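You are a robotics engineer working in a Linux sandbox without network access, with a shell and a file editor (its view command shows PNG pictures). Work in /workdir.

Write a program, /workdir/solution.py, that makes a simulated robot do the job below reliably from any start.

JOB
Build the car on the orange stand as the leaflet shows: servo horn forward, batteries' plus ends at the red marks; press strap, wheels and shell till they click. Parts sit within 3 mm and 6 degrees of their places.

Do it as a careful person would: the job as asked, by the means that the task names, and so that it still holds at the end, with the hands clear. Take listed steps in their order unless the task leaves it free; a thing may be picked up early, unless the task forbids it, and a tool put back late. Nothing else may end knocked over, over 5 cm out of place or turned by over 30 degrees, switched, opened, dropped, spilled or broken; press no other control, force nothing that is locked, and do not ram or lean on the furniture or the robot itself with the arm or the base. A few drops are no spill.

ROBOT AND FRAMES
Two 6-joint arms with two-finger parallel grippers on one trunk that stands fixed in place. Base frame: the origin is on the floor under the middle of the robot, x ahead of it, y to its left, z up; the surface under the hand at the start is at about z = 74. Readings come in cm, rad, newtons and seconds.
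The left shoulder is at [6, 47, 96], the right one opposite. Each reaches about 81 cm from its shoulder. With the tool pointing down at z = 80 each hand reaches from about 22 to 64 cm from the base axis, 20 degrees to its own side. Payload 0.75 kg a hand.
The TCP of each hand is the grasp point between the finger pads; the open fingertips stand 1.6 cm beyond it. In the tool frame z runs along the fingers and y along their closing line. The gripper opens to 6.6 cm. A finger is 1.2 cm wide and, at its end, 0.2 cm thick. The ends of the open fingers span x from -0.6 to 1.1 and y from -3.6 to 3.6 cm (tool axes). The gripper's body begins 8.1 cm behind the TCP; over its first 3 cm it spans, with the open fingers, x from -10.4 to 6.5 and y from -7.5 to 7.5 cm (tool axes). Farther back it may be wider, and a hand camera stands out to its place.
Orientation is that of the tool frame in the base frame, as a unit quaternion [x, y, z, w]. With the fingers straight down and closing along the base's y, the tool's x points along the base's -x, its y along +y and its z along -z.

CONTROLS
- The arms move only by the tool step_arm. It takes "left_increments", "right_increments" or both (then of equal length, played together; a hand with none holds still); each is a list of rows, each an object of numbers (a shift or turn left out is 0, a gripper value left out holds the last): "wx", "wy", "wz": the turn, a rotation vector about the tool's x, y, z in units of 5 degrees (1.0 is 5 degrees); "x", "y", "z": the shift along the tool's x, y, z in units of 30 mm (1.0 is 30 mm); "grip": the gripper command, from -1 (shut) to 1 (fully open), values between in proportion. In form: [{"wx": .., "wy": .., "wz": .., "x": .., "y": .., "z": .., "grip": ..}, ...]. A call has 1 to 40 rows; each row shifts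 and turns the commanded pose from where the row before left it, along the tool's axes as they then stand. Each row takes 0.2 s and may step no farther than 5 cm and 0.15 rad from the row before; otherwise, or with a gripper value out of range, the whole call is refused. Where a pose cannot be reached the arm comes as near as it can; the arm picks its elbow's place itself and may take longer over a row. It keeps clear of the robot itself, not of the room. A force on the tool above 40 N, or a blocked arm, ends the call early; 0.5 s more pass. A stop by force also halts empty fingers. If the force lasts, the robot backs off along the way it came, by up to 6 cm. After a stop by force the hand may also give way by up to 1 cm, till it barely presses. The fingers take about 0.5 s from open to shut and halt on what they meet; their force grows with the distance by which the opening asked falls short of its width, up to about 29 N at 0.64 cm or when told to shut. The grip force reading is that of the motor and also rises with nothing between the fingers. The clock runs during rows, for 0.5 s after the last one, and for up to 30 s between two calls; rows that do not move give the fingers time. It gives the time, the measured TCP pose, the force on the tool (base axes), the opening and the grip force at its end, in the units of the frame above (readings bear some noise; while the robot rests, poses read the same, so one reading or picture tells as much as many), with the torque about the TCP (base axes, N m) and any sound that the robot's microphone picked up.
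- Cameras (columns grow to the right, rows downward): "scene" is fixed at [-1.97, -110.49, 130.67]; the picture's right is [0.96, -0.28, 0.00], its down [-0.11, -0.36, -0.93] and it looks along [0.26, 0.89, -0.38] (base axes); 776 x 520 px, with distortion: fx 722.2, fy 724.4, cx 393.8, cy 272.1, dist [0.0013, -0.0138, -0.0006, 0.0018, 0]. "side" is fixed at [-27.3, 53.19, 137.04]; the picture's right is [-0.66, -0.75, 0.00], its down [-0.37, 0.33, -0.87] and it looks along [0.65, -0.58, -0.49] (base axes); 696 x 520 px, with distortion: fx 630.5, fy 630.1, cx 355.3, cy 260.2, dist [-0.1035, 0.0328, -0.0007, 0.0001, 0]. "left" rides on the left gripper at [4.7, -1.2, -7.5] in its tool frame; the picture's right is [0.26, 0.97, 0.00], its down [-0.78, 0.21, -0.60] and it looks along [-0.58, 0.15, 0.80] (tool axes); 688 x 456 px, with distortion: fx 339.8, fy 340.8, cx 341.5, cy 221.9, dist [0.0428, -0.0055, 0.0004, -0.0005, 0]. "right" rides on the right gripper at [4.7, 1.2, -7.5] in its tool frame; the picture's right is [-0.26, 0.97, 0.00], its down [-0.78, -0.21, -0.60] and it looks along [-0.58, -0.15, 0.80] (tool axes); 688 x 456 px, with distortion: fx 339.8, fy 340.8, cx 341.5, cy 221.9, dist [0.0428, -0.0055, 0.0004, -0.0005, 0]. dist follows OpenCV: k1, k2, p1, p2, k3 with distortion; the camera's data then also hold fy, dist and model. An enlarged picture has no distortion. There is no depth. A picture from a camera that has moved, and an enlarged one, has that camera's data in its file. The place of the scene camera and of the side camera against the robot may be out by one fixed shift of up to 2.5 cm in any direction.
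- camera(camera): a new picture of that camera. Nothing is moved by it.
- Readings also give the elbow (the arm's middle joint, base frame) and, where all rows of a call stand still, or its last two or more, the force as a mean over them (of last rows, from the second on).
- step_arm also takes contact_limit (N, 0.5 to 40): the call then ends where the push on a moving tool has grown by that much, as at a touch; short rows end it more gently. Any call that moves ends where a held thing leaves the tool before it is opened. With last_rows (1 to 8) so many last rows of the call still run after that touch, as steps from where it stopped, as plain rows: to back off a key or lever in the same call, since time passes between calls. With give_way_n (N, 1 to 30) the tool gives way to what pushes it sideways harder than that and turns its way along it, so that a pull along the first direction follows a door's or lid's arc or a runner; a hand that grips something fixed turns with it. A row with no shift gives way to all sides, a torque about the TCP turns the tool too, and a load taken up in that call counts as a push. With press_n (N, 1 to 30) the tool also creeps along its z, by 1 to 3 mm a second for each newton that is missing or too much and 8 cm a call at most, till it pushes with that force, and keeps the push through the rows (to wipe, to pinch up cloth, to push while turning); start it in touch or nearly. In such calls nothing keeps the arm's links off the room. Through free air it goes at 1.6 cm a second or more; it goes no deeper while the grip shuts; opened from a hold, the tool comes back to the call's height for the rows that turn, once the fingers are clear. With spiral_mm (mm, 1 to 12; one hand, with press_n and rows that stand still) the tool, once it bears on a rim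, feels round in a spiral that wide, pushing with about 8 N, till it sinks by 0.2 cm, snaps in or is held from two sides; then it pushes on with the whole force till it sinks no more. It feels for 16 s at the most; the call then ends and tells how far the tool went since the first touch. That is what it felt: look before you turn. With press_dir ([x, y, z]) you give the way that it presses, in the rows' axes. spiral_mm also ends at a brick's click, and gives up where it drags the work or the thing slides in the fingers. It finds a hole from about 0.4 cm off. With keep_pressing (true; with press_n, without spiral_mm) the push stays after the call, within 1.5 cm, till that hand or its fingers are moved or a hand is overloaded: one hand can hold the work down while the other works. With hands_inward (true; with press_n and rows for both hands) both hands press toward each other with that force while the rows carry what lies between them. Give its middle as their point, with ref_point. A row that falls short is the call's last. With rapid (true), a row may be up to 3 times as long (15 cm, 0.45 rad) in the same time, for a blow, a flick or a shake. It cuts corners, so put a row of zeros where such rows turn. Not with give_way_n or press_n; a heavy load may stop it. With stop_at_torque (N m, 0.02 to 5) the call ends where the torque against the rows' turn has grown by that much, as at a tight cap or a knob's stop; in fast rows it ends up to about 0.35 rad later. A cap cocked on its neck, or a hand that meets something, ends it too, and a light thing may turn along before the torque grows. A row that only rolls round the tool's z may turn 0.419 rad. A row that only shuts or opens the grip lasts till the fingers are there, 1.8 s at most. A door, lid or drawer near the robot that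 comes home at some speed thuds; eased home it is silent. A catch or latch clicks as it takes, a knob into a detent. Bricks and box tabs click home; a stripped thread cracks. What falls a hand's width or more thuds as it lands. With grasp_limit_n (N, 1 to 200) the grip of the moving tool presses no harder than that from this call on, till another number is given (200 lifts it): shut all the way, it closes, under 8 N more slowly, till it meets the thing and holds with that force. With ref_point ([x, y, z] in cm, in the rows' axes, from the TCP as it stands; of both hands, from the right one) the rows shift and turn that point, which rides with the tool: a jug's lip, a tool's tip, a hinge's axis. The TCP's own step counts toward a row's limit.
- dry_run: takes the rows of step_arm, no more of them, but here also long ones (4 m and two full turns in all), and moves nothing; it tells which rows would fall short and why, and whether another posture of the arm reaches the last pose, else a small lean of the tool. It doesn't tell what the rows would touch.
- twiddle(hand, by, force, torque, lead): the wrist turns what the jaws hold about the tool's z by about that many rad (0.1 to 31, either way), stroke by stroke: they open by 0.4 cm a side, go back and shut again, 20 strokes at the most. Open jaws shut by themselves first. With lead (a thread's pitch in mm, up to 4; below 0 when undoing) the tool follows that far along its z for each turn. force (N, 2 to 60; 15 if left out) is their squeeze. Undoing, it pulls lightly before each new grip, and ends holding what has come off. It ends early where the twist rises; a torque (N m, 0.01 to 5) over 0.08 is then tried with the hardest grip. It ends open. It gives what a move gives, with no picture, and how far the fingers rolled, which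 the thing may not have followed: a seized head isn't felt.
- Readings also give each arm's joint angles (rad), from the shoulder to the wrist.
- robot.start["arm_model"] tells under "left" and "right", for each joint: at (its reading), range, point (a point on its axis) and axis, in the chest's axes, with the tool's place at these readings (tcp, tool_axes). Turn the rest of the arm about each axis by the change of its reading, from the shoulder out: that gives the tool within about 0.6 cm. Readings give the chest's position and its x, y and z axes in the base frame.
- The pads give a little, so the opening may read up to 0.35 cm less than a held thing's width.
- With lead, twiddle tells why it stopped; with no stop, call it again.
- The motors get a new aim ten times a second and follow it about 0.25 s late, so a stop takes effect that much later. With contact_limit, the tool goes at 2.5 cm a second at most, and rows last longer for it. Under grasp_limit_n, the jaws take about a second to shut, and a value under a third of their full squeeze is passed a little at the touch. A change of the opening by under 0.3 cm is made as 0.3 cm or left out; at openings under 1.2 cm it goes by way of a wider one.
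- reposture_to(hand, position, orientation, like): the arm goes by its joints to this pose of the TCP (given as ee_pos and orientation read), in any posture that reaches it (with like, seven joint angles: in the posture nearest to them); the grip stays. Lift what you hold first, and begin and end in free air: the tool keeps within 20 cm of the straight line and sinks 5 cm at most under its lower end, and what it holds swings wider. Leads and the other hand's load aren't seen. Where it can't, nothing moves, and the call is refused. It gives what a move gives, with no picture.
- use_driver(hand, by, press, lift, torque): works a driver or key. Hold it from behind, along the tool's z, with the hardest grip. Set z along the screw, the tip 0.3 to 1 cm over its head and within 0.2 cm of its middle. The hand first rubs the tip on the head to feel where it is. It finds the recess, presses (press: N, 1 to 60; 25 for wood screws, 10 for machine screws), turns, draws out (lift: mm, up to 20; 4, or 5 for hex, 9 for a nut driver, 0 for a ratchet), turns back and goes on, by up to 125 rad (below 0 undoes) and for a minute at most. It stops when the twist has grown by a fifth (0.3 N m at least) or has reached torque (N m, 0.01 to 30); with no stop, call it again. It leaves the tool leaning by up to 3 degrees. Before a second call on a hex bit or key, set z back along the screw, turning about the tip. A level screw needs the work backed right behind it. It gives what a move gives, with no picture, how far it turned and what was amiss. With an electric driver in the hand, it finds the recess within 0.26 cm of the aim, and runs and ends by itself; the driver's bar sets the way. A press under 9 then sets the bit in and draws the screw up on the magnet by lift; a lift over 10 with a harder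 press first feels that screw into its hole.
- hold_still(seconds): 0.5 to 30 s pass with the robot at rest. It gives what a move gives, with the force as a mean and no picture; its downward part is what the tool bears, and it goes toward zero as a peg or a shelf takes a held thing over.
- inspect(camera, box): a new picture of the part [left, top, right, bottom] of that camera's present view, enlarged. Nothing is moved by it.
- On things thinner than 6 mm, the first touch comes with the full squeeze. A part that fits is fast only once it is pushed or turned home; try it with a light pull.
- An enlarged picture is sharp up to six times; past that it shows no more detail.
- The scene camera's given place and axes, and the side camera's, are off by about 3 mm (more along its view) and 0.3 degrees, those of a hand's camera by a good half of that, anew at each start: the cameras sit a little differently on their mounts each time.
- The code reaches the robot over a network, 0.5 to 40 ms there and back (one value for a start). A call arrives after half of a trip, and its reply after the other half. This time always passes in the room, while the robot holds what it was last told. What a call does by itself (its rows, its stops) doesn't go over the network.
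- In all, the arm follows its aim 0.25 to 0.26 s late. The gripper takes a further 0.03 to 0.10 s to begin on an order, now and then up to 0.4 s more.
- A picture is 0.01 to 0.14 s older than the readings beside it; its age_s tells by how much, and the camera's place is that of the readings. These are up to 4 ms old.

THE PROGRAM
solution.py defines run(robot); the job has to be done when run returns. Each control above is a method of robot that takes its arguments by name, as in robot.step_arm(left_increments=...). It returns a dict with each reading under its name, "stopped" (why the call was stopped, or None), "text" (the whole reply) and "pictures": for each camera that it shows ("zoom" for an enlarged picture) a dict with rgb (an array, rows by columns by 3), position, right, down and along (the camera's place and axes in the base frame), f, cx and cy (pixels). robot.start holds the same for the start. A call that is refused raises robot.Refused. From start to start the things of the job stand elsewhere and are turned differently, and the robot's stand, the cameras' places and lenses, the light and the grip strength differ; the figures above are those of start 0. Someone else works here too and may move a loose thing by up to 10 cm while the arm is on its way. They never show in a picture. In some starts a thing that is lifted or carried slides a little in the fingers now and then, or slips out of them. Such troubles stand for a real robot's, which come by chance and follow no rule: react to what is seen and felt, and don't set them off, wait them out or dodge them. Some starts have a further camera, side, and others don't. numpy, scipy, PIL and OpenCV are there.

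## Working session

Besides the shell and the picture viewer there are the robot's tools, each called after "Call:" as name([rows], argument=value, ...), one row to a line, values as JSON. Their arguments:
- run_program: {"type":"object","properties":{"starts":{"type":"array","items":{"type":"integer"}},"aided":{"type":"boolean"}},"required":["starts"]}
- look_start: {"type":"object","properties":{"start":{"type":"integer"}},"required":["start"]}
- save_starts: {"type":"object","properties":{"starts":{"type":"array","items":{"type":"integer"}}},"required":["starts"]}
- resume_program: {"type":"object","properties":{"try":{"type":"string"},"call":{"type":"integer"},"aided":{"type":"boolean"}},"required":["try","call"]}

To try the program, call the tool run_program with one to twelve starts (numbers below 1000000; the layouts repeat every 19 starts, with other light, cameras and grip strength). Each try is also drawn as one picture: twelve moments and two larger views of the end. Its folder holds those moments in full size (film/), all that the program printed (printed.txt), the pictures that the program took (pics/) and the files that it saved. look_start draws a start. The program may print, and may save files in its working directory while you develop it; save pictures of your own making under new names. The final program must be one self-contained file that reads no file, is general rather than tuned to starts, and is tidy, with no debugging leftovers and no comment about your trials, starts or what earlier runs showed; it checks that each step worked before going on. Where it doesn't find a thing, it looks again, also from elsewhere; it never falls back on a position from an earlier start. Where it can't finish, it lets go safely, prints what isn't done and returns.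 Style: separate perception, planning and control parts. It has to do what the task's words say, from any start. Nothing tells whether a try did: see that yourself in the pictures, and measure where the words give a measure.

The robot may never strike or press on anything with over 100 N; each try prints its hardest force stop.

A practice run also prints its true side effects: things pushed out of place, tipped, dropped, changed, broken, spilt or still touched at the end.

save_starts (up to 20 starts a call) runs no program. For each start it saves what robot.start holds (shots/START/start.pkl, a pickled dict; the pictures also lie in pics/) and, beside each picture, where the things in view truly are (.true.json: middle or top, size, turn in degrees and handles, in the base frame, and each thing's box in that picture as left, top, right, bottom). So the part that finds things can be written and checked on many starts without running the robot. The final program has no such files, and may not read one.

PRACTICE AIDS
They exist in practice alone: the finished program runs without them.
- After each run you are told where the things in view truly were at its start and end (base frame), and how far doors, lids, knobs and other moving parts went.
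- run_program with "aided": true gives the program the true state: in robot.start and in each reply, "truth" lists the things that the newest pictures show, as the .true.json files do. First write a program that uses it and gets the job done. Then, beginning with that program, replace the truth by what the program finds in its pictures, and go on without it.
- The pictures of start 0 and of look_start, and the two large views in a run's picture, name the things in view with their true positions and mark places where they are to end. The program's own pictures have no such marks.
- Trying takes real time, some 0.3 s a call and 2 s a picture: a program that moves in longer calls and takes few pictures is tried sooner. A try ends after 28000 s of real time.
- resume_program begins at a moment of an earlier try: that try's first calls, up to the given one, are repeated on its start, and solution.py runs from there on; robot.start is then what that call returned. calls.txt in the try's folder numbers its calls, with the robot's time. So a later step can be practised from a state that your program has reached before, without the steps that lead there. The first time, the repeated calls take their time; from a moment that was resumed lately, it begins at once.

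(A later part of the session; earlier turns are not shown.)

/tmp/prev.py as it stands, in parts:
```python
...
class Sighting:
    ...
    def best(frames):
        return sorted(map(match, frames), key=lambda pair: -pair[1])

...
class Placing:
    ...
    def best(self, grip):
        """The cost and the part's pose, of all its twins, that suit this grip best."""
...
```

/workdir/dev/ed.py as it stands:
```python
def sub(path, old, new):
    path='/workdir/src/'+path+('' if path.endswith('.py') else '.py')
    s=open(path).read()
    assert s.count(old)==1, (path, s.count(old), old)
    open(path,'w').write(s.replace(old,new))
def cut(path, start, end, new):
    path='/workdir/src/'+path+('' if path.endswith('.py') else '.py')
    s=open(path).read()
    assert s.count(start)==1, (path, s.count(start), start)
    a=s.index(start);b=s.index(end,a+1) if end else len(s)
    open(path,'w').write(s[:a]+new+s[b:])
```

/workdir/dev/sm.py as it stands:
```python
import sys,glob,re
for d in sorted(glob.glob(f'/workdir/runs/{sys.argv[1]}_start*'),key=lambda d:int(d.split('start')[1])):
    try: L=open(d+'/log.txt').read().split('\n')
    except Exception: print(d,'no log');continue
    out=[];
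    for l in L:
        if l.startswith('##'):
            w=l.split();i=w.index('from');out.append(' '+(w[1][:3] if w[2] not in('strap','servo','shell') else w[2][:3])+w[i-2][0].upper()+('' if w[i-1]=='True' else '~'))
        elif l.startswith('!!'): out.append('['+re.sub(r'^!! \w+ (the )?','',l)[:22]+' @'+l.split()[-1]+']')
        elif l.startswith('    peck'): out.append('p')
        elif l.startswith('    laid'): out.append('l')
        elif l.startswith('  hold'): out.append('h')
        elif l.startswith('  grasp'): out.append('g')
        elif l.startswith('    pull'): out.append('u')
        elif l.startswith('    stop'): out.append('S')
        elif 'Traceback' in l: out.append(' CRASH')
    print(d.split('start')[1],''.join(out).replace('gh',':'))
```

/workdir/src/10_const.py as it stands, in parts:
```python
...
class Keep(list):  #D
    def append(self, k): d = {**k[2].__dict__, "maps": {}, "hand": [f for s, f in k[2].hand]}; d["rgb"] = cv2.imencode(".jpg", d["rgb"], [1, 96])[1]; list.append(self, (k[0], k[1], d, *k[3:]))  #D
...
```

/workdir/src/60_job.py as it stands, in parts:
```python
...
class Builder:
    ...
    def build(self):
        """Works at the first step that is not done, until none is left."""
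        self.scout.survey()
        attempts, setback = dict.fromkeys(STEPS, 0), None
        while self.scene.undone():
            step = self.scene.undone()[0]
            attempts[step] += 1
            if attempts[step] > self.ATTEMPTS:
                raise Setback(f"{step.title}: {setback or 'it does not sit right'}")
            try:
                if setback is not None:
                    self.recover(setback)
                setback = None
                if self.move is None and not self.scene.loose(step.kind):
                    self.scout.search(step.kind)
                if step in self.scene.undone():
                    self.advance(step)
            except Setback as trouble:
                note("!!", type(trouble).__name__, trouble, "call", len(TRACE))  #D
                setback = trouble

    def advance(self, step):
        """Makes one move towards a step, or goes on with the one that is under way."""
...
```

Call:
run_program(starts=[189,190,191,192])

```text
start 189: the program ran to its end; ended at 1021 s after 555 calls; force stops 0; side effects: none; picture: runs/053_start189/film.png
truly, at the start (base frame, cm): club motor middle [36.1, 15.0, 74.8], turned -174.0 degrees; steering servo middle [25.4, -8.8, 74.9], turned -99.0 degrees; race battery middle [43.5, -24.6, 74.9], turned 90.0 degrees; race battery middle [43.5, -28.8, 74.9], turned 90.0 degrees; race battery middle [43.5, -33.0, 74.9], turned 90.0 degrees; race battery middle [43.5, -37.2, 74.9], turned 90.0 degrees; motor strap middle [38.9, -0.4, 74.6], turned 154.0 degrees; race wheel middle [29.5, -24.7, 75.6], turned 0.0 degrees; race wheel middle [29.5, 9.3, 75.6], turned 180.0 degrees; race wheel middle [29.5, 4.7, 75.6], turned 180.0 degrees; blue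 body shell middle [46.7, 29.1, 75.9], turned -25.0 degrees; model car leaflet middle [56.2, -13.3, 88.3], turned -90.0 degrees
truly, at the end (base frame, cm): club motor middle [42.1, -10.0, 80.0], turned -180.0 degrees; steering servo middle [34.0, -10.0, 80.2], turned 90.0 degrees; race battery middle [37.8, -9.3, 79.8], turned -90.0 degrees; race battery middle [37.7, -10.7, 79.8], turned 90.0 degrees; race battery middle [37.7, -8.0, 79.8], turned 90.0 degrees; race battery middle [37.8, -12.1, 79.8], turned -90.0 degrees; motor strap middle [41.8, -10.0, 80.4], turned 90.0 degrees; race wheel middle [34.1, -13.0, 80.0], turned 0.0 degrees; race wheel middle [43.5, -13.0, 80.0], turned 0.0 degrees; race wheel middle [43.5, -7.0, 80.0], turned -180.0 degrees; race wheel middle [34.1, -7.0, 80.0], turned 180.0 degrees; blue body shell middle [38.7, -10.0, 81.1], turned 90.0 degrees; white paint pot middle [53.8, -57.8, 76.2], turned -87.0 degrees; green paint pot middle [53.0, -63.0, 76.2], turned -85.0 degrees; red paint pot middle [58.5, -55.5, 76.2], turned -110.0 degrees; blue paint pot middle [59.2, -60.0, 76.2], turned -115.0 degrees
The car is built.

start 190: the program ran to its end; ended at 1023 s after 532 calls; force stops 0; side effects: none; picture: runs/053_start190/film.png
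truly, at the start (base frame, cm): club motor middle [41.6, 11.0, 74.8], turned 62.0 degrees; steering servo middle [35.3, 7.3, 74.9], turned -17.0 degrees; race battery middle [43.5, -19.6, 74.9], turned 90.0 degrees; race battery middle [43.5, -23.8, 74.9], turned 90.0 degrees; race battery middle [43.5, -28.0, 74.9], turned 90.0 degrees; race battery middle [43.5, -32.2, 74.9], turned 90.0 degrees; motor strap middle [40.7, 2.3, 74.6], turned -160.0 degrees; race wheel middle [29.5, -19.7, 75.6], turned 0.0 degrees; race wheel middle [29.5, -24.3, 75.6], turned 0.0 degrees; race wheel middle [29.5, 14.3, 75.6], turned 180.0 degrees; race wheel middle [29.5, 9.7, 75.6], turned 180.0 degrees; blue body shell middle [41.3, 27.9, 75.9], turned -132.0 degrees; model car leaflet middle [56.2, -8.6, 88.3], turned -88.0 degrees
truly, at the end (base frame, cm): club motor middle [42.1, -5.0, 80.0], turned 180.0 degrees; steering servo middle [34.0, -5.0, 80.2], turned 90.0 degrees; race battery middle [37.8, -7.1, 79.8], turned -90.0 degrees; race battery middle [37.8, -4.3, 79.8], turned -90.0 degrees; race battery middle [37.7, -3.0, 79.8], turned 90.0 degrees; race battery middle [37.7, -5.6, 79.8], turned 90.0 degrees; motor strap middle [41.8, -5.0, 80.4], turned -91.0 degrees; race wheel middle [34.1, -8.0, 80.0], turned 0.0 degrees; race wheel middle [43.5, -8.0, 80.0], turned 0.0 degrees; race wheel middle [43.5, -2.0, 80.0], turned 180.0 degrees; race wheel middle [34.1, -2.0, 80.0], turned 180.0 degrees; blue body shell middle [38.7, -5.0, 81.1], turned 90.0 degrees; white paint pot middle [53.8, -52.8, 76.2], turned -87.0 degrees; green paint pot middle [53.0, -58.0, 76.2], turned -85.0 degrees; red paint pot middle [58.5, -50.5, 76.2], turned -110.0 degrees;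 junior prize cup middle [46.5, -72.5, 78.9], turned -81.0 degrees
The car is built.

start 191: the program ran to its end; ended at 1269 s after 686 calls; force stops 0; side effects: none; picture: runs/053_start191/film.png
truly, at the start (base frame, cm): club motor middle [48.4, 16.8, 74.8], turned -90.0 degrees; steering servo middle [49.4, -0.9, 74.9], turned -79.0 degrees; race battery middle [58.5, -29.6, 74.9], turned 90.0 degrees; race battery middle [58.5, -33.8, 74.9], turned 90.0 degrees; race battery middle [58.5, -38.0, 74.9], turned 90.0 degrees; race battery middle [58.5, -42.2, 74.9], turned 90.0 degrees; motor strap middle [62.2, 11.6, 74.6], turned 51.0 degrees; race wheel middle [44.5, -29.7, 75.6], turned 0.0 degrees; race wheel middle [44.5, -34.3, 75.6], turned 0.0 degrees; race wheel middle [44.5, 4.3, 75.6], turned 180.0 degrees; race wheel middle [44.5, -0.3, 75.6], turned 180.0 degrees; blue body shell middle [53.3, 26.9, 75.9], turned -73.0 degrees; model car leaflet middle [70.7, -19.7, 88.3], turned -88.0 degrees
truly, at the end (base frame, cm): club motor middle [57.1, -15.0, 80.0], turned 180.0 degrees; steering servo middle [49.0, -15.0, 80.2], turned 90.0 degrees; race battery middle [52.7, -15.7, 79.8], turned 90.0 degrees; race battery middle [52.7, -12.9, 79.8], turned 90.0 degrees; race battery middle [52.8, -17.1, 79.8], turned -90.0 degrees; race battery middle [52.8, -14.3, 79.8], turned -90.0 degrees; motor strap middle [56.8, -15.0, 80.4], turned 90.0 degrees; race wheel middle [49.1, -18.0, 80.0], turned 0.0 degrees; race wheel middle [58.5, -18.0, 80.0], turned 0.0 degrees; race wheel middle [58.5, -12.0, 80.0], turned -180.0 degrees; race wheel middle [49.1, -12.0, 80.0], turned 180.0 degrees; blue body shell middle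 [53.7, -15.0, 81.1], turned 90.0 degrees
The car is built.

start 192: the program ran to its end; ended at 1182 s after 603 calls; force stops 0; side effects: none; picture: runs/053_start192/film.png
truly, at the start (base frame, cm): club motor middle [56.9, 25.9, 74.8], turned 68.0 degrees; steering servo middle [52.2, 13.5, 74.9], turned -173.0 degrees; race battery middle [53.5, -19.6, 74.9], turned 90.0 degrees; race battery middle [53.5, -23.8, 74.9], turned 90.0 degrees; race battery middle [53.5, -28.0, 74.9], turned 90.0 degrees; race battery middle [53.5, -32.2, 74.9], turned 90.0 degrees; motor strap middle [53.5, 21.0, 74.6], turned 165.0 degrees; race wheel middle [39.5, -19.7, 75.6], turned 0.0 degrees; race wheel middle [39.5, -24.3, 75.6], turned 0.0 degrees; race wheel middle [39.5, 14.3, 75.6], turned 180.0 degrees; race wheel middle [39.5, 9.7, 75.6], turned 180.0 degrees; blue body shell middle [49.6, 3.3, 75.9], turned 88.0 degrees; model car leaflet middle [66.4, -5.0, 88.3], turned -90.0 degrees
truly, at the end (base frame, cm): club motor middle [52.1, -5.0, 80.0], turned 180.0 degrees; steering servo middle [44.1, -5.0, 80.2], turned 90.0 degrees; race battery middle [47.7, -2.9, 79.8], turned 90.0 degrees; race battery middle [47.7, -5.7, 79.8], turned 90.0 degrees; race battery middle [47.8, -4.3, 79.8], turned -91.0 degrees; race battery middle [47.7, -7.0, 79.8], turned -90.0 degrees; motor strap middle [51.8, -5.0, 80.4], turned 90.0 degrees; race wheel middle [44.1, -8.0, 80.0], turned 0.0 degrees; race wheel middle [53.5, -8.0, 80.0], turned 0.0 degrees; race wheel middle [44.1, -2.0, 80.0], turned 180.0 degrees; race wheel middle [53.5, -2.0, 80.0], turned 180.0 degrees; blue body shell middle [48.7, -5.0, 81.1], turned 90.0 degrees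; white paint pot middle [63.8, -52.8, 76.2], turned -87.0 degrees; green paint pot middle [63.0, -58.0, 76.2], turned -85.0 degrees; junior prize cup middle [56.5, -72.5, 78.9], turned -81.0 degrees; red paint pot middle [68.5, -50.5, 76.2], turned -110.0 degrees
The car is built.
```

```bash
cd /workdir; cat > dev/vb.py <<'E'
import sys,glob,cv2,numpy as np
# for each run: the enlarged picture that shows most yellow (all batteries in their bays), and the last film frame
tiles=[]
for d in sorted(sum((glob.glob(f'/workdir/runs/{r}_start*') for r in sys.argv[1:]),[])):
    fs=sorted(glob.glob(d+'/pics/*_zoom.png'),key=lambda f:int(f.split('/')[-1].split('_')[0]));best=(0,None)
    for f in fs:
        im=cv2.imread(f);h=cv2.cvtColor(im,cv2.COLOR_BGR2HSV)
        y=((h[...,0]>18)&(h[...,0]<34)&(h[...,1]>120)&(h[...,2]>110)).mean();r=(((h[...,0]<5)|(h[...,0]>172))&(h[...,1]>120)).mean()
        if y*(r>0.004)>best[0]: best=(y,im,f)
    t=cv2.resize(best[1],(480,318));cv2.putText(t,d.split('_')[-1],(5,20),0,0.7,(255,0,255),2);tiles.append(t)
while len(tiles)%2: tiles.append(0*tiles[0])
n=4 if len(tiles)%4==0 and len(tiles)>4 else 2
cv2.imwrite('/workdir/dev/s.png',np.vstack([np.hstack(tiles[i:i+n]) for i in range(0,len(tiles),n)]))
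E
python dev/vb.py 053
```

```text
(no output)
```

View /workdir/dev/s.png

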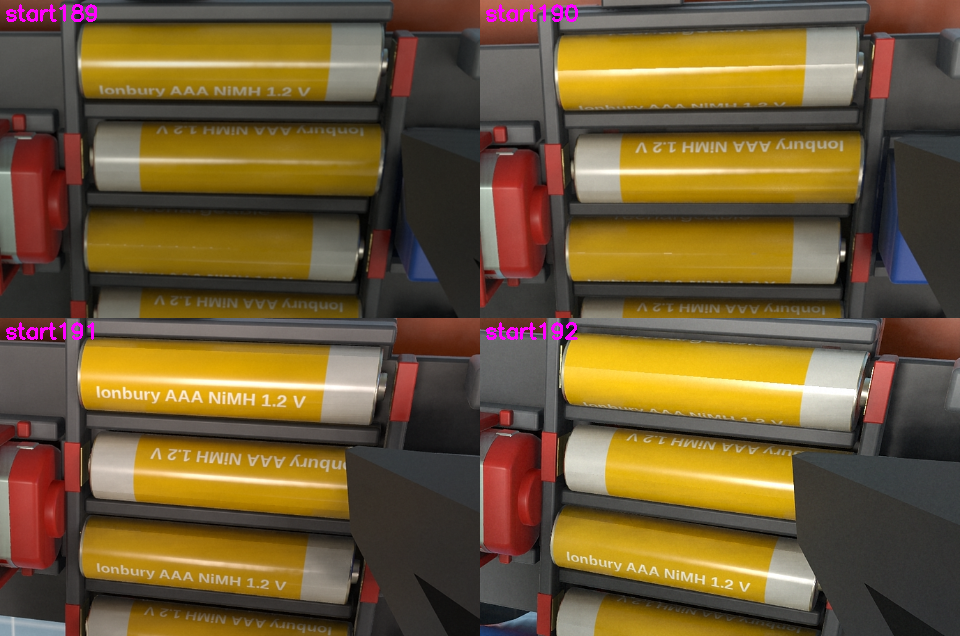

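Call:
run_program(starts=[193,194,195,196])

```text
start 193: the program ran to its end; ended at 1018 s after 561 calls; force stops 0; side effects: none; picture: runs/054_start193/film.png
truly, at the start (base frame, cm): club motor middle [42.9, 0.6, 74.8], turned -5.0 degrees; steering servo middle [33.8, 1.3, 74.9], turned -98.0 degrees; race battery middle [43.5, -24.6, 74.9], turned 90.0 degrees; race battery middle [43.5, -28.8, 74.9], turned 90.0 degrees; race battery middle [43.5, -33.0, 74.9], turned 90.0 degrees; race battery middle [43.5, -37.2, 74.9], turned 90.0 degrees; motor strap middle [28.1, 18.6, 74.6], turned 37.0 degrees; race wheel middle [29.5, -24.7, 75.6], turned 0.0 degrees; race wheel middle [29.5, -29.3, 75.6], turned 0.0 degrees; race wheel middle [29.5, 9.3, 75.6], turned 180.0 degrees; race wheel middle [29.5, 4.7, 75.6], turned 180.0 degrees; blue body shell middle [47.8, 21.5, 75.9], turned -73.0 degrees; model car leaflet middle [55.8, -8.1, 88.3], turned -87.0 degrees
truly, at the end (base frame, cm): club motor middle [42.1, -10.0, 80.0], turned -180.0 degrees; steering servo middle [34.0, -10.0, 80.2], turned 90.0 degrees; race battery middle [37.7, -10.7, 79.8], turned 90.0 degrees; race battery middle [37.8, -7.9, 79.8], turned 91.0 degrees; race battery middle [37.8, -9.3, 79.8], turned -89.0 degrees; race battery middle [37.7, -12.1, 79.8], turned -90.0 degrees; motor strap middle [41.8, -10.0, 80.4], turned -89.0 degrees; race wheel middle [34.1, -13.0, 80.0], turned 0.0 degrees; race wheel middle [43.5, -13.0, 80.0], turned 0.0 degrees; race wheel middle [43.5, -7.0, 80.0], turned -180.0 degrees; race wheel middle [34.1, -7.0, 80.0], turned 180.0 degrees; blue body shell middle [38.7, -10.0, 81.1], turned 90.0 degrees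; white paint pot middle [53.8, -57.8, 76.2], turned -87.0 degrees; green paint pot middle [53.0, -63.0, 76.2], turned -85.0 degrees; red paint pot middle [58.5, -55.5, 76.2], turned -110.0 degrees; blue paint pot middle [59.2, -60.0, 76.2], turned -115.0 degrees
The car is built.

start 194: the program ran to its end; ended at 1154 s after 604 calls; force stops 0; side effects: none; picture: runs/054_start194/film.png
truly, at the start (base frame, cm): club motor middle [27.8, 23.4, 74.8], turned -47.0 degrees; steering servo middle [39.9, 9.2, 74.9], turned -14.0 degrees; race battery middle [43.5, -19.6, 74.9], turned 90.0 degrees; race battery middle [43.5, -23.8, 74.9], turned 90.0 degrees; race battery middle [43.5, -28.0, 74.9], turned 90.0 degrees; race battery middle [43.5, -32.2, 74.9], turned 90.0 degrees; motor strap middle [26.9, -1.1, 74.6], turned -51.0 degrees; race wheel middle [29.5, -19.7, 75.6], turned 0.0 degrees; race wheel middle [29.5, -24.3, 75.6], turned 0.0 degrees; race wheel middle [29.5, 14.3, 75.6], turned 180.0 degrees; race wheel middle [29.5, 9.7, 75.6], turned 180.0 degrees; blue body shell middle [46.4, 27.0, 75.9], turned 107.0 degrees; model car leaflet middle [55.8, -5.7, 88.3], turned -91.0 degrees
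truly, at the end (base frame, cm): club motor middle [42.1, -5.0, 80.0], turned -180.0 degrees; steering servo middle [34.1, -5.0, 80.2], turned 90.0 degrees; race battery middle [37.7, -5.7, 79.8], turned 90.0 degrees; race battery middle [37.7, -3.0, 79.8], turned 90.0 degrees; race battery middle [37.7, -4.3, 79.8], turned -90.0 degrees; race battery middle [37.8, -7.1, 79.8], turned -90.0 degrees; motor strap middle [41.8, -5.0, 80.4], turned 90.0 degrees; race wheel middle [34.1, -8.0, 80.0], turned 0.0 degrees; race wheel middle [43.5, -8.0, 80.0], turned 0.0 degrees; race wheel middle [43.5, -2.0, 80.0], turned 180.0 degrees; race wheel middle [34.1, -2.0, 80.0], turned 180.0 degrees; blue body shell middle [38.7, -5.0, 81.1], turned 91.0 degrees; white paint pot middle [53.8, -52.8, 76.2], turned -87.0 degrees; green paint pot middle [53.0, -58.0, 76.2], turned -85.0 degrees; red paint pot middle [58.5, -50.5, 76.2], turned -110.0 degrees; junior prize cup middle [46.5, -72.5, 78.9], turned -81.0 degrees
The car is built.

start 195: the program ran to its end; ended at 1001 s after 548 calls; force stops 0; side effects: none; picture: runs/054_start195/film.png
truly, at the start (base frame, cm): club motor middle [47.8, 3.7, 74.8], turned 58.0 degrees; steering servo middle [45.1, -3.1, 74.9], turned 113.0 degrees; race battery middle [48.5, -29.6, 74.9], turned 90.0 degrees; race battery middle [48.5, -33.8, 74.9], turned 90.0 degrees; race battery middle [48.5, -38.0, 74.9], turned 90.0 degrees; race battery middle [48.5, -42.2, 74.9], turned 90.0 degrees; motor strap middle [55.8, 9.8, 74.6], turned 117.0 degrees; race wheel middle [34.5, -29.7, 75.6], turned 0.0 degrees; race wheel middle [34.5, -34.3, 75.6], turned 0.0 degrees; race wheel middle [34.5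, 4.3, 75.6], turned 180.0 degrees; race wheel middle [34.5, -0.3, 75.6], turned 180.0 degrees; blue body shell middle [46.4, 23.7, 75.9], turned 143.0 degrees; model car leaflet middle [61.5, -15.4, 88.3], turned -90.0 degrees
truly, at the end (base frame, cm): club motor middle [47.1, -15.0, 80.0], turned 180.0 degrees; steering servo middle [39.0, -15.0, 80.2], turned 90.0 degrees; race battery middle [42.8, -14.3, 79.8], turned -90.0 degrees; race battery middle [42.8, -15.7, 79.8], turned 90.0 degrees; race battery middle [42.8, -12.9, 79.8], turned 90.0 degrees; race battery middle [42.8, -17.0, 79.8], turned -90.0 degrees; motor strap middle [46.8, -15.0, 80.4], turned -90.0 degrees; race wheel middle [39.1, -18.0, 80.0], turned 0.0 degrees; race wheel middle [48.5, -18.0, 80.0], turned 0.0 degrees; race wheel middle [48.5, -12.0, 80.0], turned -180.0 degrees; race wheel middle [39.1, -12.0, 80.0], turned 180.0 degrees; blue body shell middle [43.7, -15.0, 81.1], turned 90.0 degrees; white paint pot middle [58.8, -62.8, 76.2], turned -87.0 degrees; green paint pot middle [58.0, -68.0, 76.2], turned -85.0 degrees; red paint pot middle [63.5, -60.5, 76.2], turned -110.0 degrees
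The car is built.

start 196: the program ran to its end; ended at 1040 s after 594 calls; force stops 0; side effects: none; picture: runs/054_start196/film.png
truly, at the start (base frame, cm): club motor middle [29.3, -9.3, 74.8], turned 150.0 degrees; steering servo middle [36.9, -4.7, 74.9], turned -153.0 degrees; race battery middle [43.5, -29.6, 74.9], turned 90.0 degrees; race battery middle [43.5, -33.8, 74.9], turned 90.0 degrees; race battery middle [43.5, -38.0, 74.9], turned 90.0 degrees; race battery middle [43.5, -42.2, 74.9], turned 90.0 degrees; motor strap middle [45.0, -23.0, 74.6], turned -62.0 degrees; race wheel middle [29.5, -29.7, 75.6], turned 0.0 degrees; race wheel middle [29.5, -34.3, 75.6], turned 0.0 degrees; race wheel middle [29.5, 4.3, 75.6], turned 180.0 degrees; race wheel middle [29.5, -0.3, 75.6], turned 180.0 degrees; blue body shell middle [37.2, 14.9, 75.9], turned -127.0 degrees; model car leaflet middle [55.8, -8.6, 88.3], turned -90.0 degrees; white paint pot middle [53.8, -62.8, 76.2], turned -87.0 degrees; red paint pot middle [58.5, -60.5, 76.2], turned -110.0 degrees; green paint pot middle [53.0, -68.0, 76.2], turned -85.0 degrees
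truly, at the end (base frame, cm): club motor middle [42.1, -15.0, 80.0], turned -180.0 degrees; steering servo middle [34.0, -15.0, 80.2], turned 90.0 degrees; race battery middle [37.7, -13.0, 79.8], turned 90.0 degrees; race battery middle [37.7, -15.7, 79.8], turned 90.0 degrees; race battery middle [37.8, -14.3, 79.8], turned -90.0 degrees; race battery middle [37.8, -17.1, 79.8], turned -90.0 degrees; motor strap middle [41.8, -15.0, 80.4], turned -90.0 degrees; race wheel middle [34.1, -18.0, 80.0], turned 0.0 degrees; race wheel middle [43.5, -18.0, 80.0], turned 0.0 degrees; race wheel middle [43.5, -12.0, 80.0], turned -180.0 degrees; race wheel middle [34.1, -12.0, 80.0], turned 180.0 degrees; blue body shell middle [38.7, -15.0, 81.1], turned 90.0 degrees; white paint pot middle [53.8, -62.8, 76.2], turned -87.0 degrees; red paint pot middle [58.5, -60.5, 76.2], turned -110.0 degrees; green paint pot middle [53.0, -68.0, 76.2], turned -85.0 degrees; blue paint pot middle [59.2, -65.0, 76.2], turned -115.0 degrees
The car is built.
```

Call:
run_program(starts=[197,198,199,200])

```text
start 197: the program ran to its end; ended at 983 s after 548 calls; force stops 0; side effects: none; picture: runs/055_start197/film.png
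truly, at the start (base frame, cm): club motor middle [23.9, -11.8, 74.8], turned -146.0 degrees; steering servo middle [29.4, 5.4, 74.9], turned -39.0 degrees; race battery middle [43.5, -14.6, 74.9], turned 90.0 degrees; race battery middle [43.5, -18.8, 74.9], turned 90.0 degrees; race battery middle [43.5, -23.0, 74.9], turned 90.0 degrees; race battery middle [43.5, -27.2, 74.9], turned 90.0 degrees; motor strap middle [36.5, 10.8, 74.6], turned 52.0 degrees; race wheel middle [29.5, -14.7, 75.6], turned 0.0 degrees; race wheel middle [29.5, -19.3, 75.6], turned 0.0 degrees; race wheel middle [29.5, 19.3, 75.6], turned -180.0 degrees; race wheel middle [29.5, 14.7, 75.6], turned -180.0 degrees; blue body shell middle [52.2, 32.9, 75.9], turned -12.0 degrees; model car leaflet middle [56.0, 0.5, 88.3], turned -90.0 degrees
truly, at the end (base frame, cm): club motor middle [42.1, 0.1, 80.0], turned 180.0 degrees; steering servo middle [34.0, 0.1, 80.2], turned 90.0 degrees; race battery middle [37.7, -0.7, 79.8], turned 90.0 degrees; race battery middle [37.7, 2.1, 79.8], turned 89.0 degrees; race battery middle [37.8, 0.7, 79.8], turned -90.0 degrees; race battery middle [37.7, -2.1, 79.8], turned -90.0 degrees; motor strap middle [41.8, 0.0, 80.4], turned 90.0 degrees; race wheel middle [34.1, -3.0, 80.0], turned 0.0 degrees; race wheel middle [43.5, -3.0, 80.0], turned 0.0 degrees; race wheel middle [43.5, 3.0, 80.0], turned -180.0 degrees; race wheel middle [34.1, 3.0, 80.0], turned -180.0 degrees; blue body shell middle [38.7, 0.0, 81.1], turned 90.0 degrees; junior prize cup middle [46.5, -67.5, 78.9], turned -81.0 degrees; green paint pot middle [53.0, -53.0, 76.2], turned -85.0 degrees; white paint pot middle [53.8, -47.8, 76.2], turned -87.0 degrees; red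 paint pot middle [58.5, -45.5, 76.2], turned -110.0 degrees
The car is built.

start 198: the program ran to its end; ended at 1092 s after 605 calls; force stops 0; side effects: none; picture: runs/055_start198/film.png
truly, at the start (base frame, cm): club motor middle [41.3, -19.2, 74.8], turned 170.0 degrees; steering servo middle [29.7, -9.3, 74.9], turned -11.0 degrees; race battery middle [48.5, -24.6, 74.9], turned 90.0 degrees; race battery middle [48.5, -28.8, 74.9], turned 90.0 degrees; race battery middle [48.5, -33.0, 74.9], turned 90.0 degrees; race battery middle [48.5, -37.2, 74.9], turned 90.0 degrees; motor strap middle [36.9, 21.2, 74.6], turned -129.0 degrees; race wheel middle [34.5, -24.7, 75.6], turned 0.0 degrees; race wheel middle [34.5, -29.3, 75.6], turned 0.0 degrees; race wheel middle [34.5, 9.3, 75.6], turned 180.0 degrees; race wheel middle [34.5, 4.7, 75.6], turned 180.0 degrees; blue body shell middle [46.8, 25.8, 75.9], turned 30.0 degrees; model car leaflet middle [61.0, -7.1, 88.3], turned -90.0 degrees
truly, at the end (base frame, cm): club motor middle [47.2, -10.0, 80.0], turned -180.0 degrees; steering servo middle [39.0, -10.0, 80.2], turned 91.0 degrees; race battery middle [42.7, -10.7, 79.8], turned 90.0 degrees; race battery middle [42.7, -8.0, 79.8], turned 90.0 degrees; race battery middle [42.8, -12.0, 79.8], turned -90.0 degrees; race battery middle [42.8, -9.4, 79.8], turned -90.0 degrees; motor strap middle [46.8, -10.0, 80.4], turned -90.0 degrees; race wheel middle [39.1, -13.0, 80.0], turned 0.0 degrees; race wheel middle [48.5, -13.0, 80.0], turned 0.0 degrees; race wheel middle [48.5, -7.0, 80.0], turned -180.0 degrees; race wheel middle [39.1, -7.0, 80.0], turned 180.0 degrees; blue body shell middle [43.7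, -10.0, 81.1], turned 90.0 degrees; white paint pot middle [58.8, -57.8, 76.2], turned -87.0 degrees; green paint pot middle [58.0, -63.0, 76.2], turned -85.0 degrees; red paint pot middle [63.5, -55.5, 76.2], turned -110.0 degrees; junior prize cup middle [51.5, -77.5, 78.9], turned -81.0 degrees
The car is built.

start 199: the program ran to its end; ended at 879 s after 471 calls; force stops 0; side effects: none; picture: runs/055_start199/film.png
truly, at the start (base frame, cm): club motor middle [43.8, 10.7, 74.8], turned -172.0 degrees; steering servo middle [37.7, 12.0, 74.9], turned 126.0 degrees; race battery middle [43.5, -14.6, 74.9], turned 90.0 degrees; race battery middle [43.5, -18.8, 74.9], turned 90.0 degrees; race battery middle [43.5, -23.0, 74.9], turned 90.0 degrees; race battery middle [43.5, -27.2, 74.9], turned 90.0 degrees; motor strap middle [51.1, 22.4, 74.6], turned 95.0 degrees; race wheel middle [29.5, -14.7, 75.6], turned 0.0 degrees; race wheel middle [29.5, -19.3, 75.6], turned 0.0 degrees; race wheel middle [29.5, 19.3, 75.6], turned -180.0 degrees; race wheel middle [29.5, 14.7, 75.6], turned -180.0 degrees; blue body shell middle [39.6, 30.5, 75.9], turned -150.0 degrees; model car leaflet middle [56.2, -2.2, 88.3], turned -91.0 degrees
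truly, at the end (base frame, cm): club motor middle [42.1, 0.0, 80.0], turned -180.0 degrees; steering servo middle [34.1, 0.0, 80.2], turned 89.0 degrees; race battery middle [37.8, 0.7, 79.8], turned -90.0 degrees; race battery middle [37.7, -0.6, 79.8], turned 90.0 degrees; race battery middle [37.7, 2.1, 79.8], turned 90.0 degrees; race battery middle [37.7, -2.0, 79.8], turned -90.0 degrees; motor strap middle [41.8, 0.0, 80.4], turned 91.0 degrees; race wheel middle [34.1, -3.0, 80.0], turned 0.0 degrees; race wheel middle [43.5, -3.0, 80.0], turned 0.0 degrees; race wheel middle [43.5, 3.0, 80.0], turned -180.0 degrees; race wheel middle [34.1, 3.0, 80.0], turned -180.0 degrees; blue body shell middle [38.7, 0.0, 81.1], turned 90.0 degrees; white paint pot middle [53.8, -47.8, 76.2], turned -87.0 degrees; green paint pot middle [53.0, -53.0, 76.2], turned -85.0 degrees; junior prize cup middle [46.5, -67.5, 78.9], turned -81.0 degrees; red paint pot middle [58.5, -45.5, 76.2], turned -110.0 degrees
The car is built.

start 200: the program ran to its end; ended at 927 s after 512 calls; force stops 0; side effects: none; picture: runs/055_start200/film.png
truly, at the start (base frame, cm): club motor middle [29.2, -16.6, 74.8], turned 141.0 degrees; steering servo middle [46.7, -3.7, 74.9], turned 30.0 degrees; race battery middle [48.5, -29.6, 74.9], turned 90.0 degrees; race battery middle [48.5, -33.8, 74.9], turned 90.0 degrees; race battery middle [48.5, -38.0, 74.9], turned 90.0 degrees; race battery middle [48.5, -42.2, 74.9], turned 90.0 degrees; motor strap middle [36.6, -8.6, 74.6], turned -173.0 degrees; race wheel middle [34.5, -29.7, 75.6], turned 0.0 degrees; race wheel middle [34.5, -34.3, 75.6], turned 0.0 degrees; race wheel middle [34.5, 4.3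, 75.6], turned 180.0 degrees; race wheel middle [34.5, -0.3, 75.6], turned 180.0 degrees; blue body shell middle [40.1, 16.5, 75.9], turned -82.0 degrees; model car leaflet middle [61.4, -15.0, 88.3], turned -90.0 degrees
truly, at the end (base frame, cm): club motor middle [47.1, -15.0, 80.0], turned -179.0 degrees; steering servo middle [39.0, -15.0, 80.2], turned 90.0 degrees; race battery middle [42.8, -14.3, 79.8], turned -90.0 degrees; race battery middle [42.7, -12.9, 79.8], turned 90.0 degrees; race battery middle [42.7, -15.7, 79.8], turned 90.0 degrees; race battery middle [42.8, -17.0, 79.8], turned -90.0 degrees; motor strap middle [46.8, -15.0, 80.4], turned 90.0 degrees; race wheel middle [39.1, -18.0, 80.0], turned 0.0 degrees; race wheel middle [48.5, -18.0, 80.0], turned 0.0 degrees; race wheel middle [48.5, -12.0, 80.0], turned -180.0 degrees; race wheel middle [39.1, -12.0, 80.0], turned 180.0 degrees; blue body shell middle [43.7, -15.0, 81.1], turned 91.0 degrees; white paint pot middle [58.8, -62.8, 76.2], turned -87.0 degrees; green paint pot middle [58.0, -68.0, 76.2], turned -85.0 degrees; red paint pot middle [63.5, -60.5, 76.2], turned -110.0 degrees; blue paint pot middle [64.2, -65.0, 76.2], turned -115.0 degrees
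The car is built.
```

```bash
cd /workdir; cmp solution.py dev/sol_053.py && echo same; head -5 runs/055_start198/calls.txt | cut -c1-300; for d in runs/05[345]_start*; do echo $d snaps $(grep -ci "snap\|click" $d/calls.txt) thud $(grep -ci "thud" $d/calls.txt) stopped $(grep -ci "stopped\|left the\|leaves" $d/calls.txt); done; python dev/vb.py 054 055
```

```text
same
1 0.8 s reposture_to
2 1.5 s reposture_to
3 1.5 s camera
4 4.9 s step_arm
5 4.9 s camera
runs/053_start189 snaps 0 thud 0 stopped 0
runs/053_start190 snaps 0 thud 0 stopped 0
runs/053_start191 snaps 0 thud 0 stopped 0
runs/053_start192 snaps 0 thud 0 stopped 0
runs/054_start193 snaps 0 thud 0 stopped 0
runs/054_start194 snaps 0 thud 0 stopped 0
runs/054_start195 snaps 0 thud 0 stopped 0
runs/054_start196 snaps 0 thud 0 stopped 0
runs/055_start197 snaps 0 thud 0 stopped 0
runs/055_start198 snaps 0 thud 0 stopped 0
runs/055_start199 snaps 0 thud 0 stopped 0
runs/055_start200 snaps 0 thud 0 stopped 0
```

View /workdir/dev/s.png

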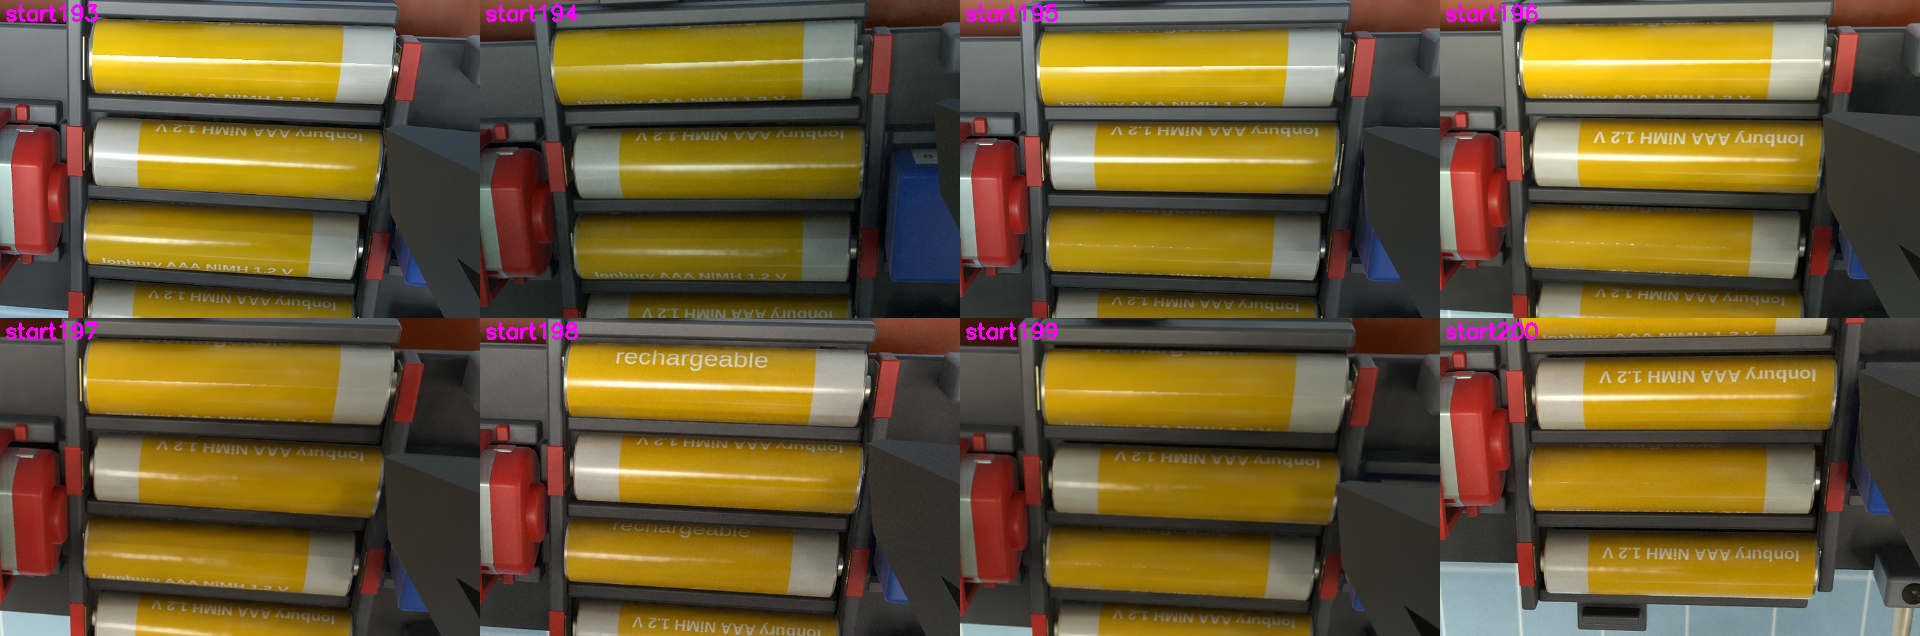

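```bash
cd /workdir; for f in runs/0[2-5]*_start*/log.txt; do if ! grep -q "^@@" $f; then n=$(grep -c "^##" $f); s=$(grep "^!!" $f | grep -i "left the\|leaves\|slip\|held thing\|no longer" | cut -c1-110 | tr '\n' '|'); r=$(grep -c "The car is built" $(dirname $f)/printed.txt); [ -n "$s" ] && echo "$(dirname $f | cut -d/ -f2) moves $n built $r $s"; fi; done; echo; for f in runs/0[2-5]*_start*/log.txt; do if ! grep -q "^@@" $f; then echo "$(dirname $f | cut -d/ -f2 | cut -d_ -f2) $(grep -c '^##' $f)"; fi; done | awk '$2>=10{n++; s[$1]=1} END{print n" whole runs on "length(s)" starts"}'; cat runs/0[3-5]*_start*/log.txt | grep "^!!" | grep -v forced | sed 's/ call.*//' | cut -c1-100 | sort | uniq -c | sort -rn | head -30
```

```text
025_start4 moves 20 built 0 !! Setback the battery has left the hand call 343|
028_start102 moves 14 built 0 !! Interrupted stopped in row 23 (left hand): the held thing left the tool; the commanded pose is now the meas|
028_start106 moves 17 built 1 !! Interrupted stopped in row 14 (left hand): the held thing left the tool; the commanded pose is now the meas|
030_start114 moves 16 built 1 !! Interrupted stopped in row 9 (left hand): the held thing left the tool; the commanded pose is now the measu|
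032_start129 moves 25 built 0 !! Interrupted stopped in row 6 (right hand): the held thing left the tool; the commanded pose is now the meas|
039_start135 moves 18 built 1 !! Interrupted stopped in row 14 (right hand): the held thing left the tool; the commanded pose is now the mea|
041_start140 moves 12 built 1 !! Interrupted stopped in row 4 (right hand): the held thing left the tool; the commanded pose is now the meas|
045_start156 moves 15 built 1 !! Interrupted stopped in row 9 (right hand): the held thing left the tool; the commanded pose is now the meas|

66 whole runs on 58 starts
     25 !! Setback no wheel can be reached
     24 !! Lost the wheel is not where it was
     21 !! Setback there is no clear way for the hand
     21 !! Setback the wheel has moved
     14 !! Setback no motor can be reached
     12 !! Setback no shell can be reached
     10 !! Setback the battery has moved
      9 !! Setback the wheel does not go in
      7 !! Setback the servo has moved
      5 !! Setback the shell has moved
      5 !! Setback the battery does not go in
      2 !! Lost the shell is not where it was
      2 !! Lost the servo is not where it was
      2 !! Lost the motor is not where it was
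      1 !! Setback the wheel is the wrong way round in the hand
      1 !! Setback the fingers missed the battery
      1 !! Setback the fingers do not get round the wheel
      1 !! Setback the fingers do not get round the battery
      1 !! Lost the strap is not where it was
      1 !! Interrupted stopped in row 9 (right hand): the held thing left the tool; the commanded pose is no
      1 !! Interrupted stopped in row 9 (left hand): the held thing left the tool; the commanded pose is now
      1 !! Interrupted stopped in row 6 (right hand): the held thing left the tool; the commanded pose is no
      1 !! Interrupted stopped in row 4 (right hand): the held thing left the tool; the commanded pose is no
      1 !! Interrupted stopped in row 22 (left hand): the held thing left the tool; the commanded pose is no
      1 !! Interrupted stopped in row 21 (right hand): the force on the tool passed its limit at 51 N (the r
      1 !! Interrupted stopped in row 14 (right hand): the held thing left the tool; the commanded pose is n
```

```bash
cd /workdir; cat > dev/e.py <<'E'
from ed import *
sub('60_job.py','''                setback = trouble

    def advance''','''                print(f"Setback at the {step.title}: {trouble}")
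                setback = trouble

    def advance''')
E
dev/r e.py; printf "import sys; sys.path.insert(0,'/workdir/dev')\nfrom x1 import run\n" > solution.py
```

```text
(no output)
```

Call:
run_program(starts=[4,102,129,106], aided=true)

```text
start 4: the program ran to its end; ended at 1059 s after 564 calls; force stops 0; side effects: none; picture: runs/056_start4/film.png
truly, at the start (base frame, cm): club motor middle [27.8, 23.4, 74.8], turned -47.0 degrees; steering servo middle [39.9, 9.2, 74.9], turned -14.0 degrees; race battery middle [43.5, -19.6, 74.9], turned 90.0 degrees; race battery middle [43.5, -23.8, 74.9], turned 90.0 degrees; race battery middle [43.5, -28.0, 74.9], turned 90.0 degrees; race battery middle [43.5, -32.2, 74.9], turned 90.0 degrees; motor strap middle [26.9, -1.1, 74.6], turned -51.0 degrees; race wheel middle [29.5, -19.7, 75.6], turned 0.0 degrees; race wheel middle [29.5, -24.3, 75.6], turned 0.0 degrees; race wheel middle [29.5, 14.3, 75.6], turned -180.0 degrees; race wheel middle [29.5, 9.7, 75.6], turned -180.0 degrees; blue body shell middle [46.4, 27.0, 75.9], turned 107.0 degrees; model car leaflet middle [55.8, -5.7, 88.3], turned -91.0 degrees
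truly, at the end (base frame, cm): club motor middle [42.2, -4.9, 80.0], turned -180.0 degrees; steering servo middle [34.0, -5.0, 80.2], turned 90.0 degrees; race battery middle [37.8, -4.3, 79.8], turned -90.0 degrees; race battery middle [37.7, -2.9, 79.8], turned 90.0 degrees; race battery middle [37.8, -5.6, 79.8], turned 90.0 degrees; race battery middle [37.8, -7.1, 79.8], turned -90.0 degrees; motor strap middle [41.8, -5.0, 80.4], turned 90.0 degrees; race wheel middle [34.1, -8.0, 80.0], turned 0.0 degrees; race wheel middle [43.5, -8.0, 80.0], turned 0.0 degrees; race wheel middle [43.5, -2.0, 80.0], turned -180.0 degrees; race wheel middle [34.1, -2.0, 80.0], turned -180.0 degrees; blue body shell middle [38.7, -5.0, 81.1], turned 90.0 degrees; white paint pot middle [53.8, -52.8, 76.2], turned -87.0 degrees; green paint pot middle [53.0, -58.0, 76.2], turned -85.0 degrees; junior prize cup middle [46.5, -72.5, 78.9], turned -81.0 degrees; red paint pot middle [58.5, -50.5, 76.2], turned -110.0 degrees
The car is built.
time 482 sim 1058.7 moves 14 setbacks 0 MB 241

start 102: the program ran to its end; ended at 883 s after 471 calls; force stops 0; side effects: none; picture: runs/056_start102/film.png
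truly, at the start (base frame, cm): club motor middle [23.9, -11.8, 74.8], turned -146.0 degrees; steering servo middle [29.4, 5.4, 74.9], turned -39.0 degrees; race battery middle [43.5, -14.6, 74.9], turned 90.0 degrees; race battery middle [43.5, -18.8, 74.9], turned 90.0 degrees; race battery middle [43.5, -23.0, 74.9], turned 90.0 degrees; race battery middle [43.5, -27.2, 74.9], turned 90.0 degrees; motor strap middle [36.5, 10.8, 74.6], turned 52.0 degrees; race wheel middle [29.5, -14.7, 75.6], turned 0.0 degrees; race wheel middle [29.5, -19.3, 75.6], turned 0.0 degrees; race wheel middle [29.5, 19.3, 75.6], turned 180.0 degrees; race wheel middle [29.5, 14.7, 75.6], turned 180.0 degrees; blue body shell middle [52.3, 32.9, 75.9], turned -12.0 degrees; model car leaflet middle [56.0, 0.5, 88.3], turned -91.0 degrees
truly, at the end (base frame, cm): club motor middle [42.1, 0.0, 80.0], turned 180.0 degrees; steering servo middle [34.1, 0.0, 80.2], turned 90.0 degrees; race battery middle [37.7, -0.7, 79.8], turned 90.0 degrees; race battery middle [37.8, 2.1, 79.8], turned 89.0 degrees; race battery middle [37.8, 0.7, 79.8], turned -90.0 degrees; race battery middle [37.7, -2.0, 79.8], turned -90.0 degrees; motor strap middle [41.8, 0.0, 80.4], turned 90.0 degrees; race wheel middle [34.1, -3.0, 80.0], turned 0.0 degrees; race wheel middle [43.5, -3.0, 80.0], turned 0.0 degrees; race wheel middle [43.5, 3.0, 80.0], turned 180.0 degrees; race wheel middle [34.1, 3.0, 80.0], turned 180.0 degrees; blue body shell middle [38.7, 0.0, 81.1], turned 90.0 degrees; white paint pot middle [53.8, -47.8, 76.2], turned -87.0 degrees; green paint pot middle [53.0, -53.0, 76.2], turned -85.0 degrees; junior prize cup middle [46.5, -67.5, 78.9], turned -81.0 degrees; red paint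 pot middle [58.5, -45.5, 76.2], turned -110.0 degrees
The car is built.
time 414 sim 883.0 moves 12 setbacks 0 MB 261

start 129: the program ran to its end; ended at 998 s after 545 calls; force stops 0; side effects: none; picture: runs/056_start129/film.png
truly, at the start (base frame, cm): club motor middle [26.8, 20.1, 74.8], turned -81.0 degrees; steering servo middle [29.4, -0.8, 74.9], turned 119.0 degrees; race battery middle [43.5, -24.6, 74.9], turned 90.0 degrees; race battery middle [43.5, -28.8, 74.9], turned 90.0 degrees; race battery middle [43.5, -33.0, 74.9], turned 90.0 degrees; race battery middle [43.5, -37.2, 74.9], turned 90.0 degrees; motor strap middle [37.3, -1.7, 74.6], turned -47.0 degrees; race wheel middle [29.5, -24.7, 75.6], turned 0.0 degrees; race wheel middle [29.5, -29.3, 75.6], turned 0.0 degrees; race wheel middle [29.5, 9.3, 75.6], turned 180.0 degrees; race wheel middle [29.5, 4.7, 75.6], turned 180.0 degrees; blue body shell middle [36.2, 34.7, 75.9], turned -73.0 degrees; model car leaflet middle [56.4, -6.0, 88.3], turned -89.0 degrees
truly, at the end (base frame, cm): club motor middle [42.1, -10.0, 80.0], turned -180.0 degrees; steering servo middle [34.0, -10.0, 80.2], turned 89.0 degrees; race battery middle [37.7, -10.6, 79.8], turned 90.0 degrees; race battery middle [37.7, -7.9, 79.8], turned 90.0 degrees; race battery middle [37.7, -12.0, 79.8], turned -90.0 degrees; race battery middle [37.8, -9.3, 79.8], turned -90.0 degrees; motor strap middle [41.8, -10.0, 80.4], turned -90.0 degrees; race wheel middle [34.1, -13.0, 80.0], turned 0.0 degrees; race wheel middle [43.5, -13.0, 80.0], turned 0.0 degrees; race wheel middle [43.5, -7.0, 80.0], turned -180.0 degrees; race wheel middle [34.1, -7.0, 80.0], turned 180.0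 degrees; blue body shell middle [38.7, -10.0, 81.1], turned 90.0 degrees; white paint pot middle [53.8, -57.8, 76.2], turned -87.0 degrees; green paint pot middle [53.0, -63.0, 76.2], turned -85.0 degrees; red paint pot middle [58.5, -55.5, 76.2], turned -110.0 degrees; blue paint pot middle [59.2, -60.0, 76.2], turned -115.0 degrees
The car is built.
time 451 sim 998.4 moves 14 setbacks 0 MB 270

start 106: the program ran to its end; ended at 864 s after 498 calls; force stops 0; side effects: none; picture: runs/056_start106/film.png
truly, at the start (base frame, cm): club motor middle [30.6, -9.4, 74.8], turned 179.0 degrees; steering servo middle [43.3, -3.6, 74.9], turned 54.0 degrees; race battery middle [43.5, -29.6, 74.9], turned 90.0 degrees; race battery middle [43.5, -33.8, 74.9], turned 90.0 degrees; race battery middle [43.5, -38.0, 74.9], turned 90.0 degrees; race battery middle [43.5, -42.2, 74.9], turned 90.0 degrees; motor strap middle [35.3, -27.1, 74.6], turned -175.0 degrees; race wheel middle [29.5, -29.7, 75.6], turned 0.0 degrees; race wheel middle [29.5, -34.3, 75.6], turned 0.0 degrees; race wheel middle [29.5, 4.3, 75.6], turned 180.0 degrees; race wheel middle [29.5, -0.3, 75.6], turned 180.0 degrees; blue body shell middle [38.1, 15.8, 75.9], turned -31.0 degrees; model car leaflet middle [56.4, -15.0, 88.3], turned -90.0 degrees
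truly, at the end (base frame, cm): club motor middle [42.1, -15.0, 80.0], turned -180.0 degrees; steering servo middle [34.0, -15.0, 80.2], turned 90.0 degrees; race battery middle [37.7, -14.3, 79.8], turned -90.0 degrees; race battery middle [37.7, -12.9, 79.8], turned 90.0 degrees; race battery middle [37.7, -15.7, 79.8], turned 90.0 degrees; race battery middle [37.8, -17.1, 79.8], turned -90.0 degrees; motor strap middle [41.8, -15.0, 80.4], turned 91.0 degrees; race wheel middle [34.1, -18.0, 80.0], turned 0.0 degrees; race wheel middle [43.5, -18.0, 80.0], turned 0.0 degrees; race wheel middle [43.5, -12.0, 80.0], turned -180.0 degrees; race wheel middle [34.1, -12.0, 80.0], turned 180.0 degrees; blue body shell middle [38.7, -15.0, 81.1], turned 90.0 degrees; white paint pot middle [53.8, -62.8, 76.2], turned -87.0 degrees; red paint pot middle [58.5, -60.5, 76.2], turned -110.0 degrees; green paint pot middle [53.0, -68.0, 76.2], turned -85.0 degrees; blue paint pot middle [59.2, -65.0, 76.2], turned -115.0 degrees
The car is built.
time 408 sim 864.4 moves 13 setbacks 0 MB 260
```

```bash
cd /workdir; python dev/sm.py 056 | cut -c1-600
```

```text
4  motL~: motR:l strR:p serL:pp batR:ll batR:l batR:l batR:llhl froR:p reaR:p froL:p reaL:p sheL~: sheR:p
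102  motR:l strL:p serL:p batR:l batR:l batR:l batR:ll froR:p reaR:p froL:p reaL:p sheL:p
106  motR:l strR:p serR:p batR:l batR:l batR:l batR:l froR:p reaR:p froRg:p reaR:p sheL~: sheR:p
129  motL~: motR:l strR:p serR:p batR:l batR:l batR:l batR:l froR:pp reaR:p froR:p reaR:p sheL~: sheR:p
```

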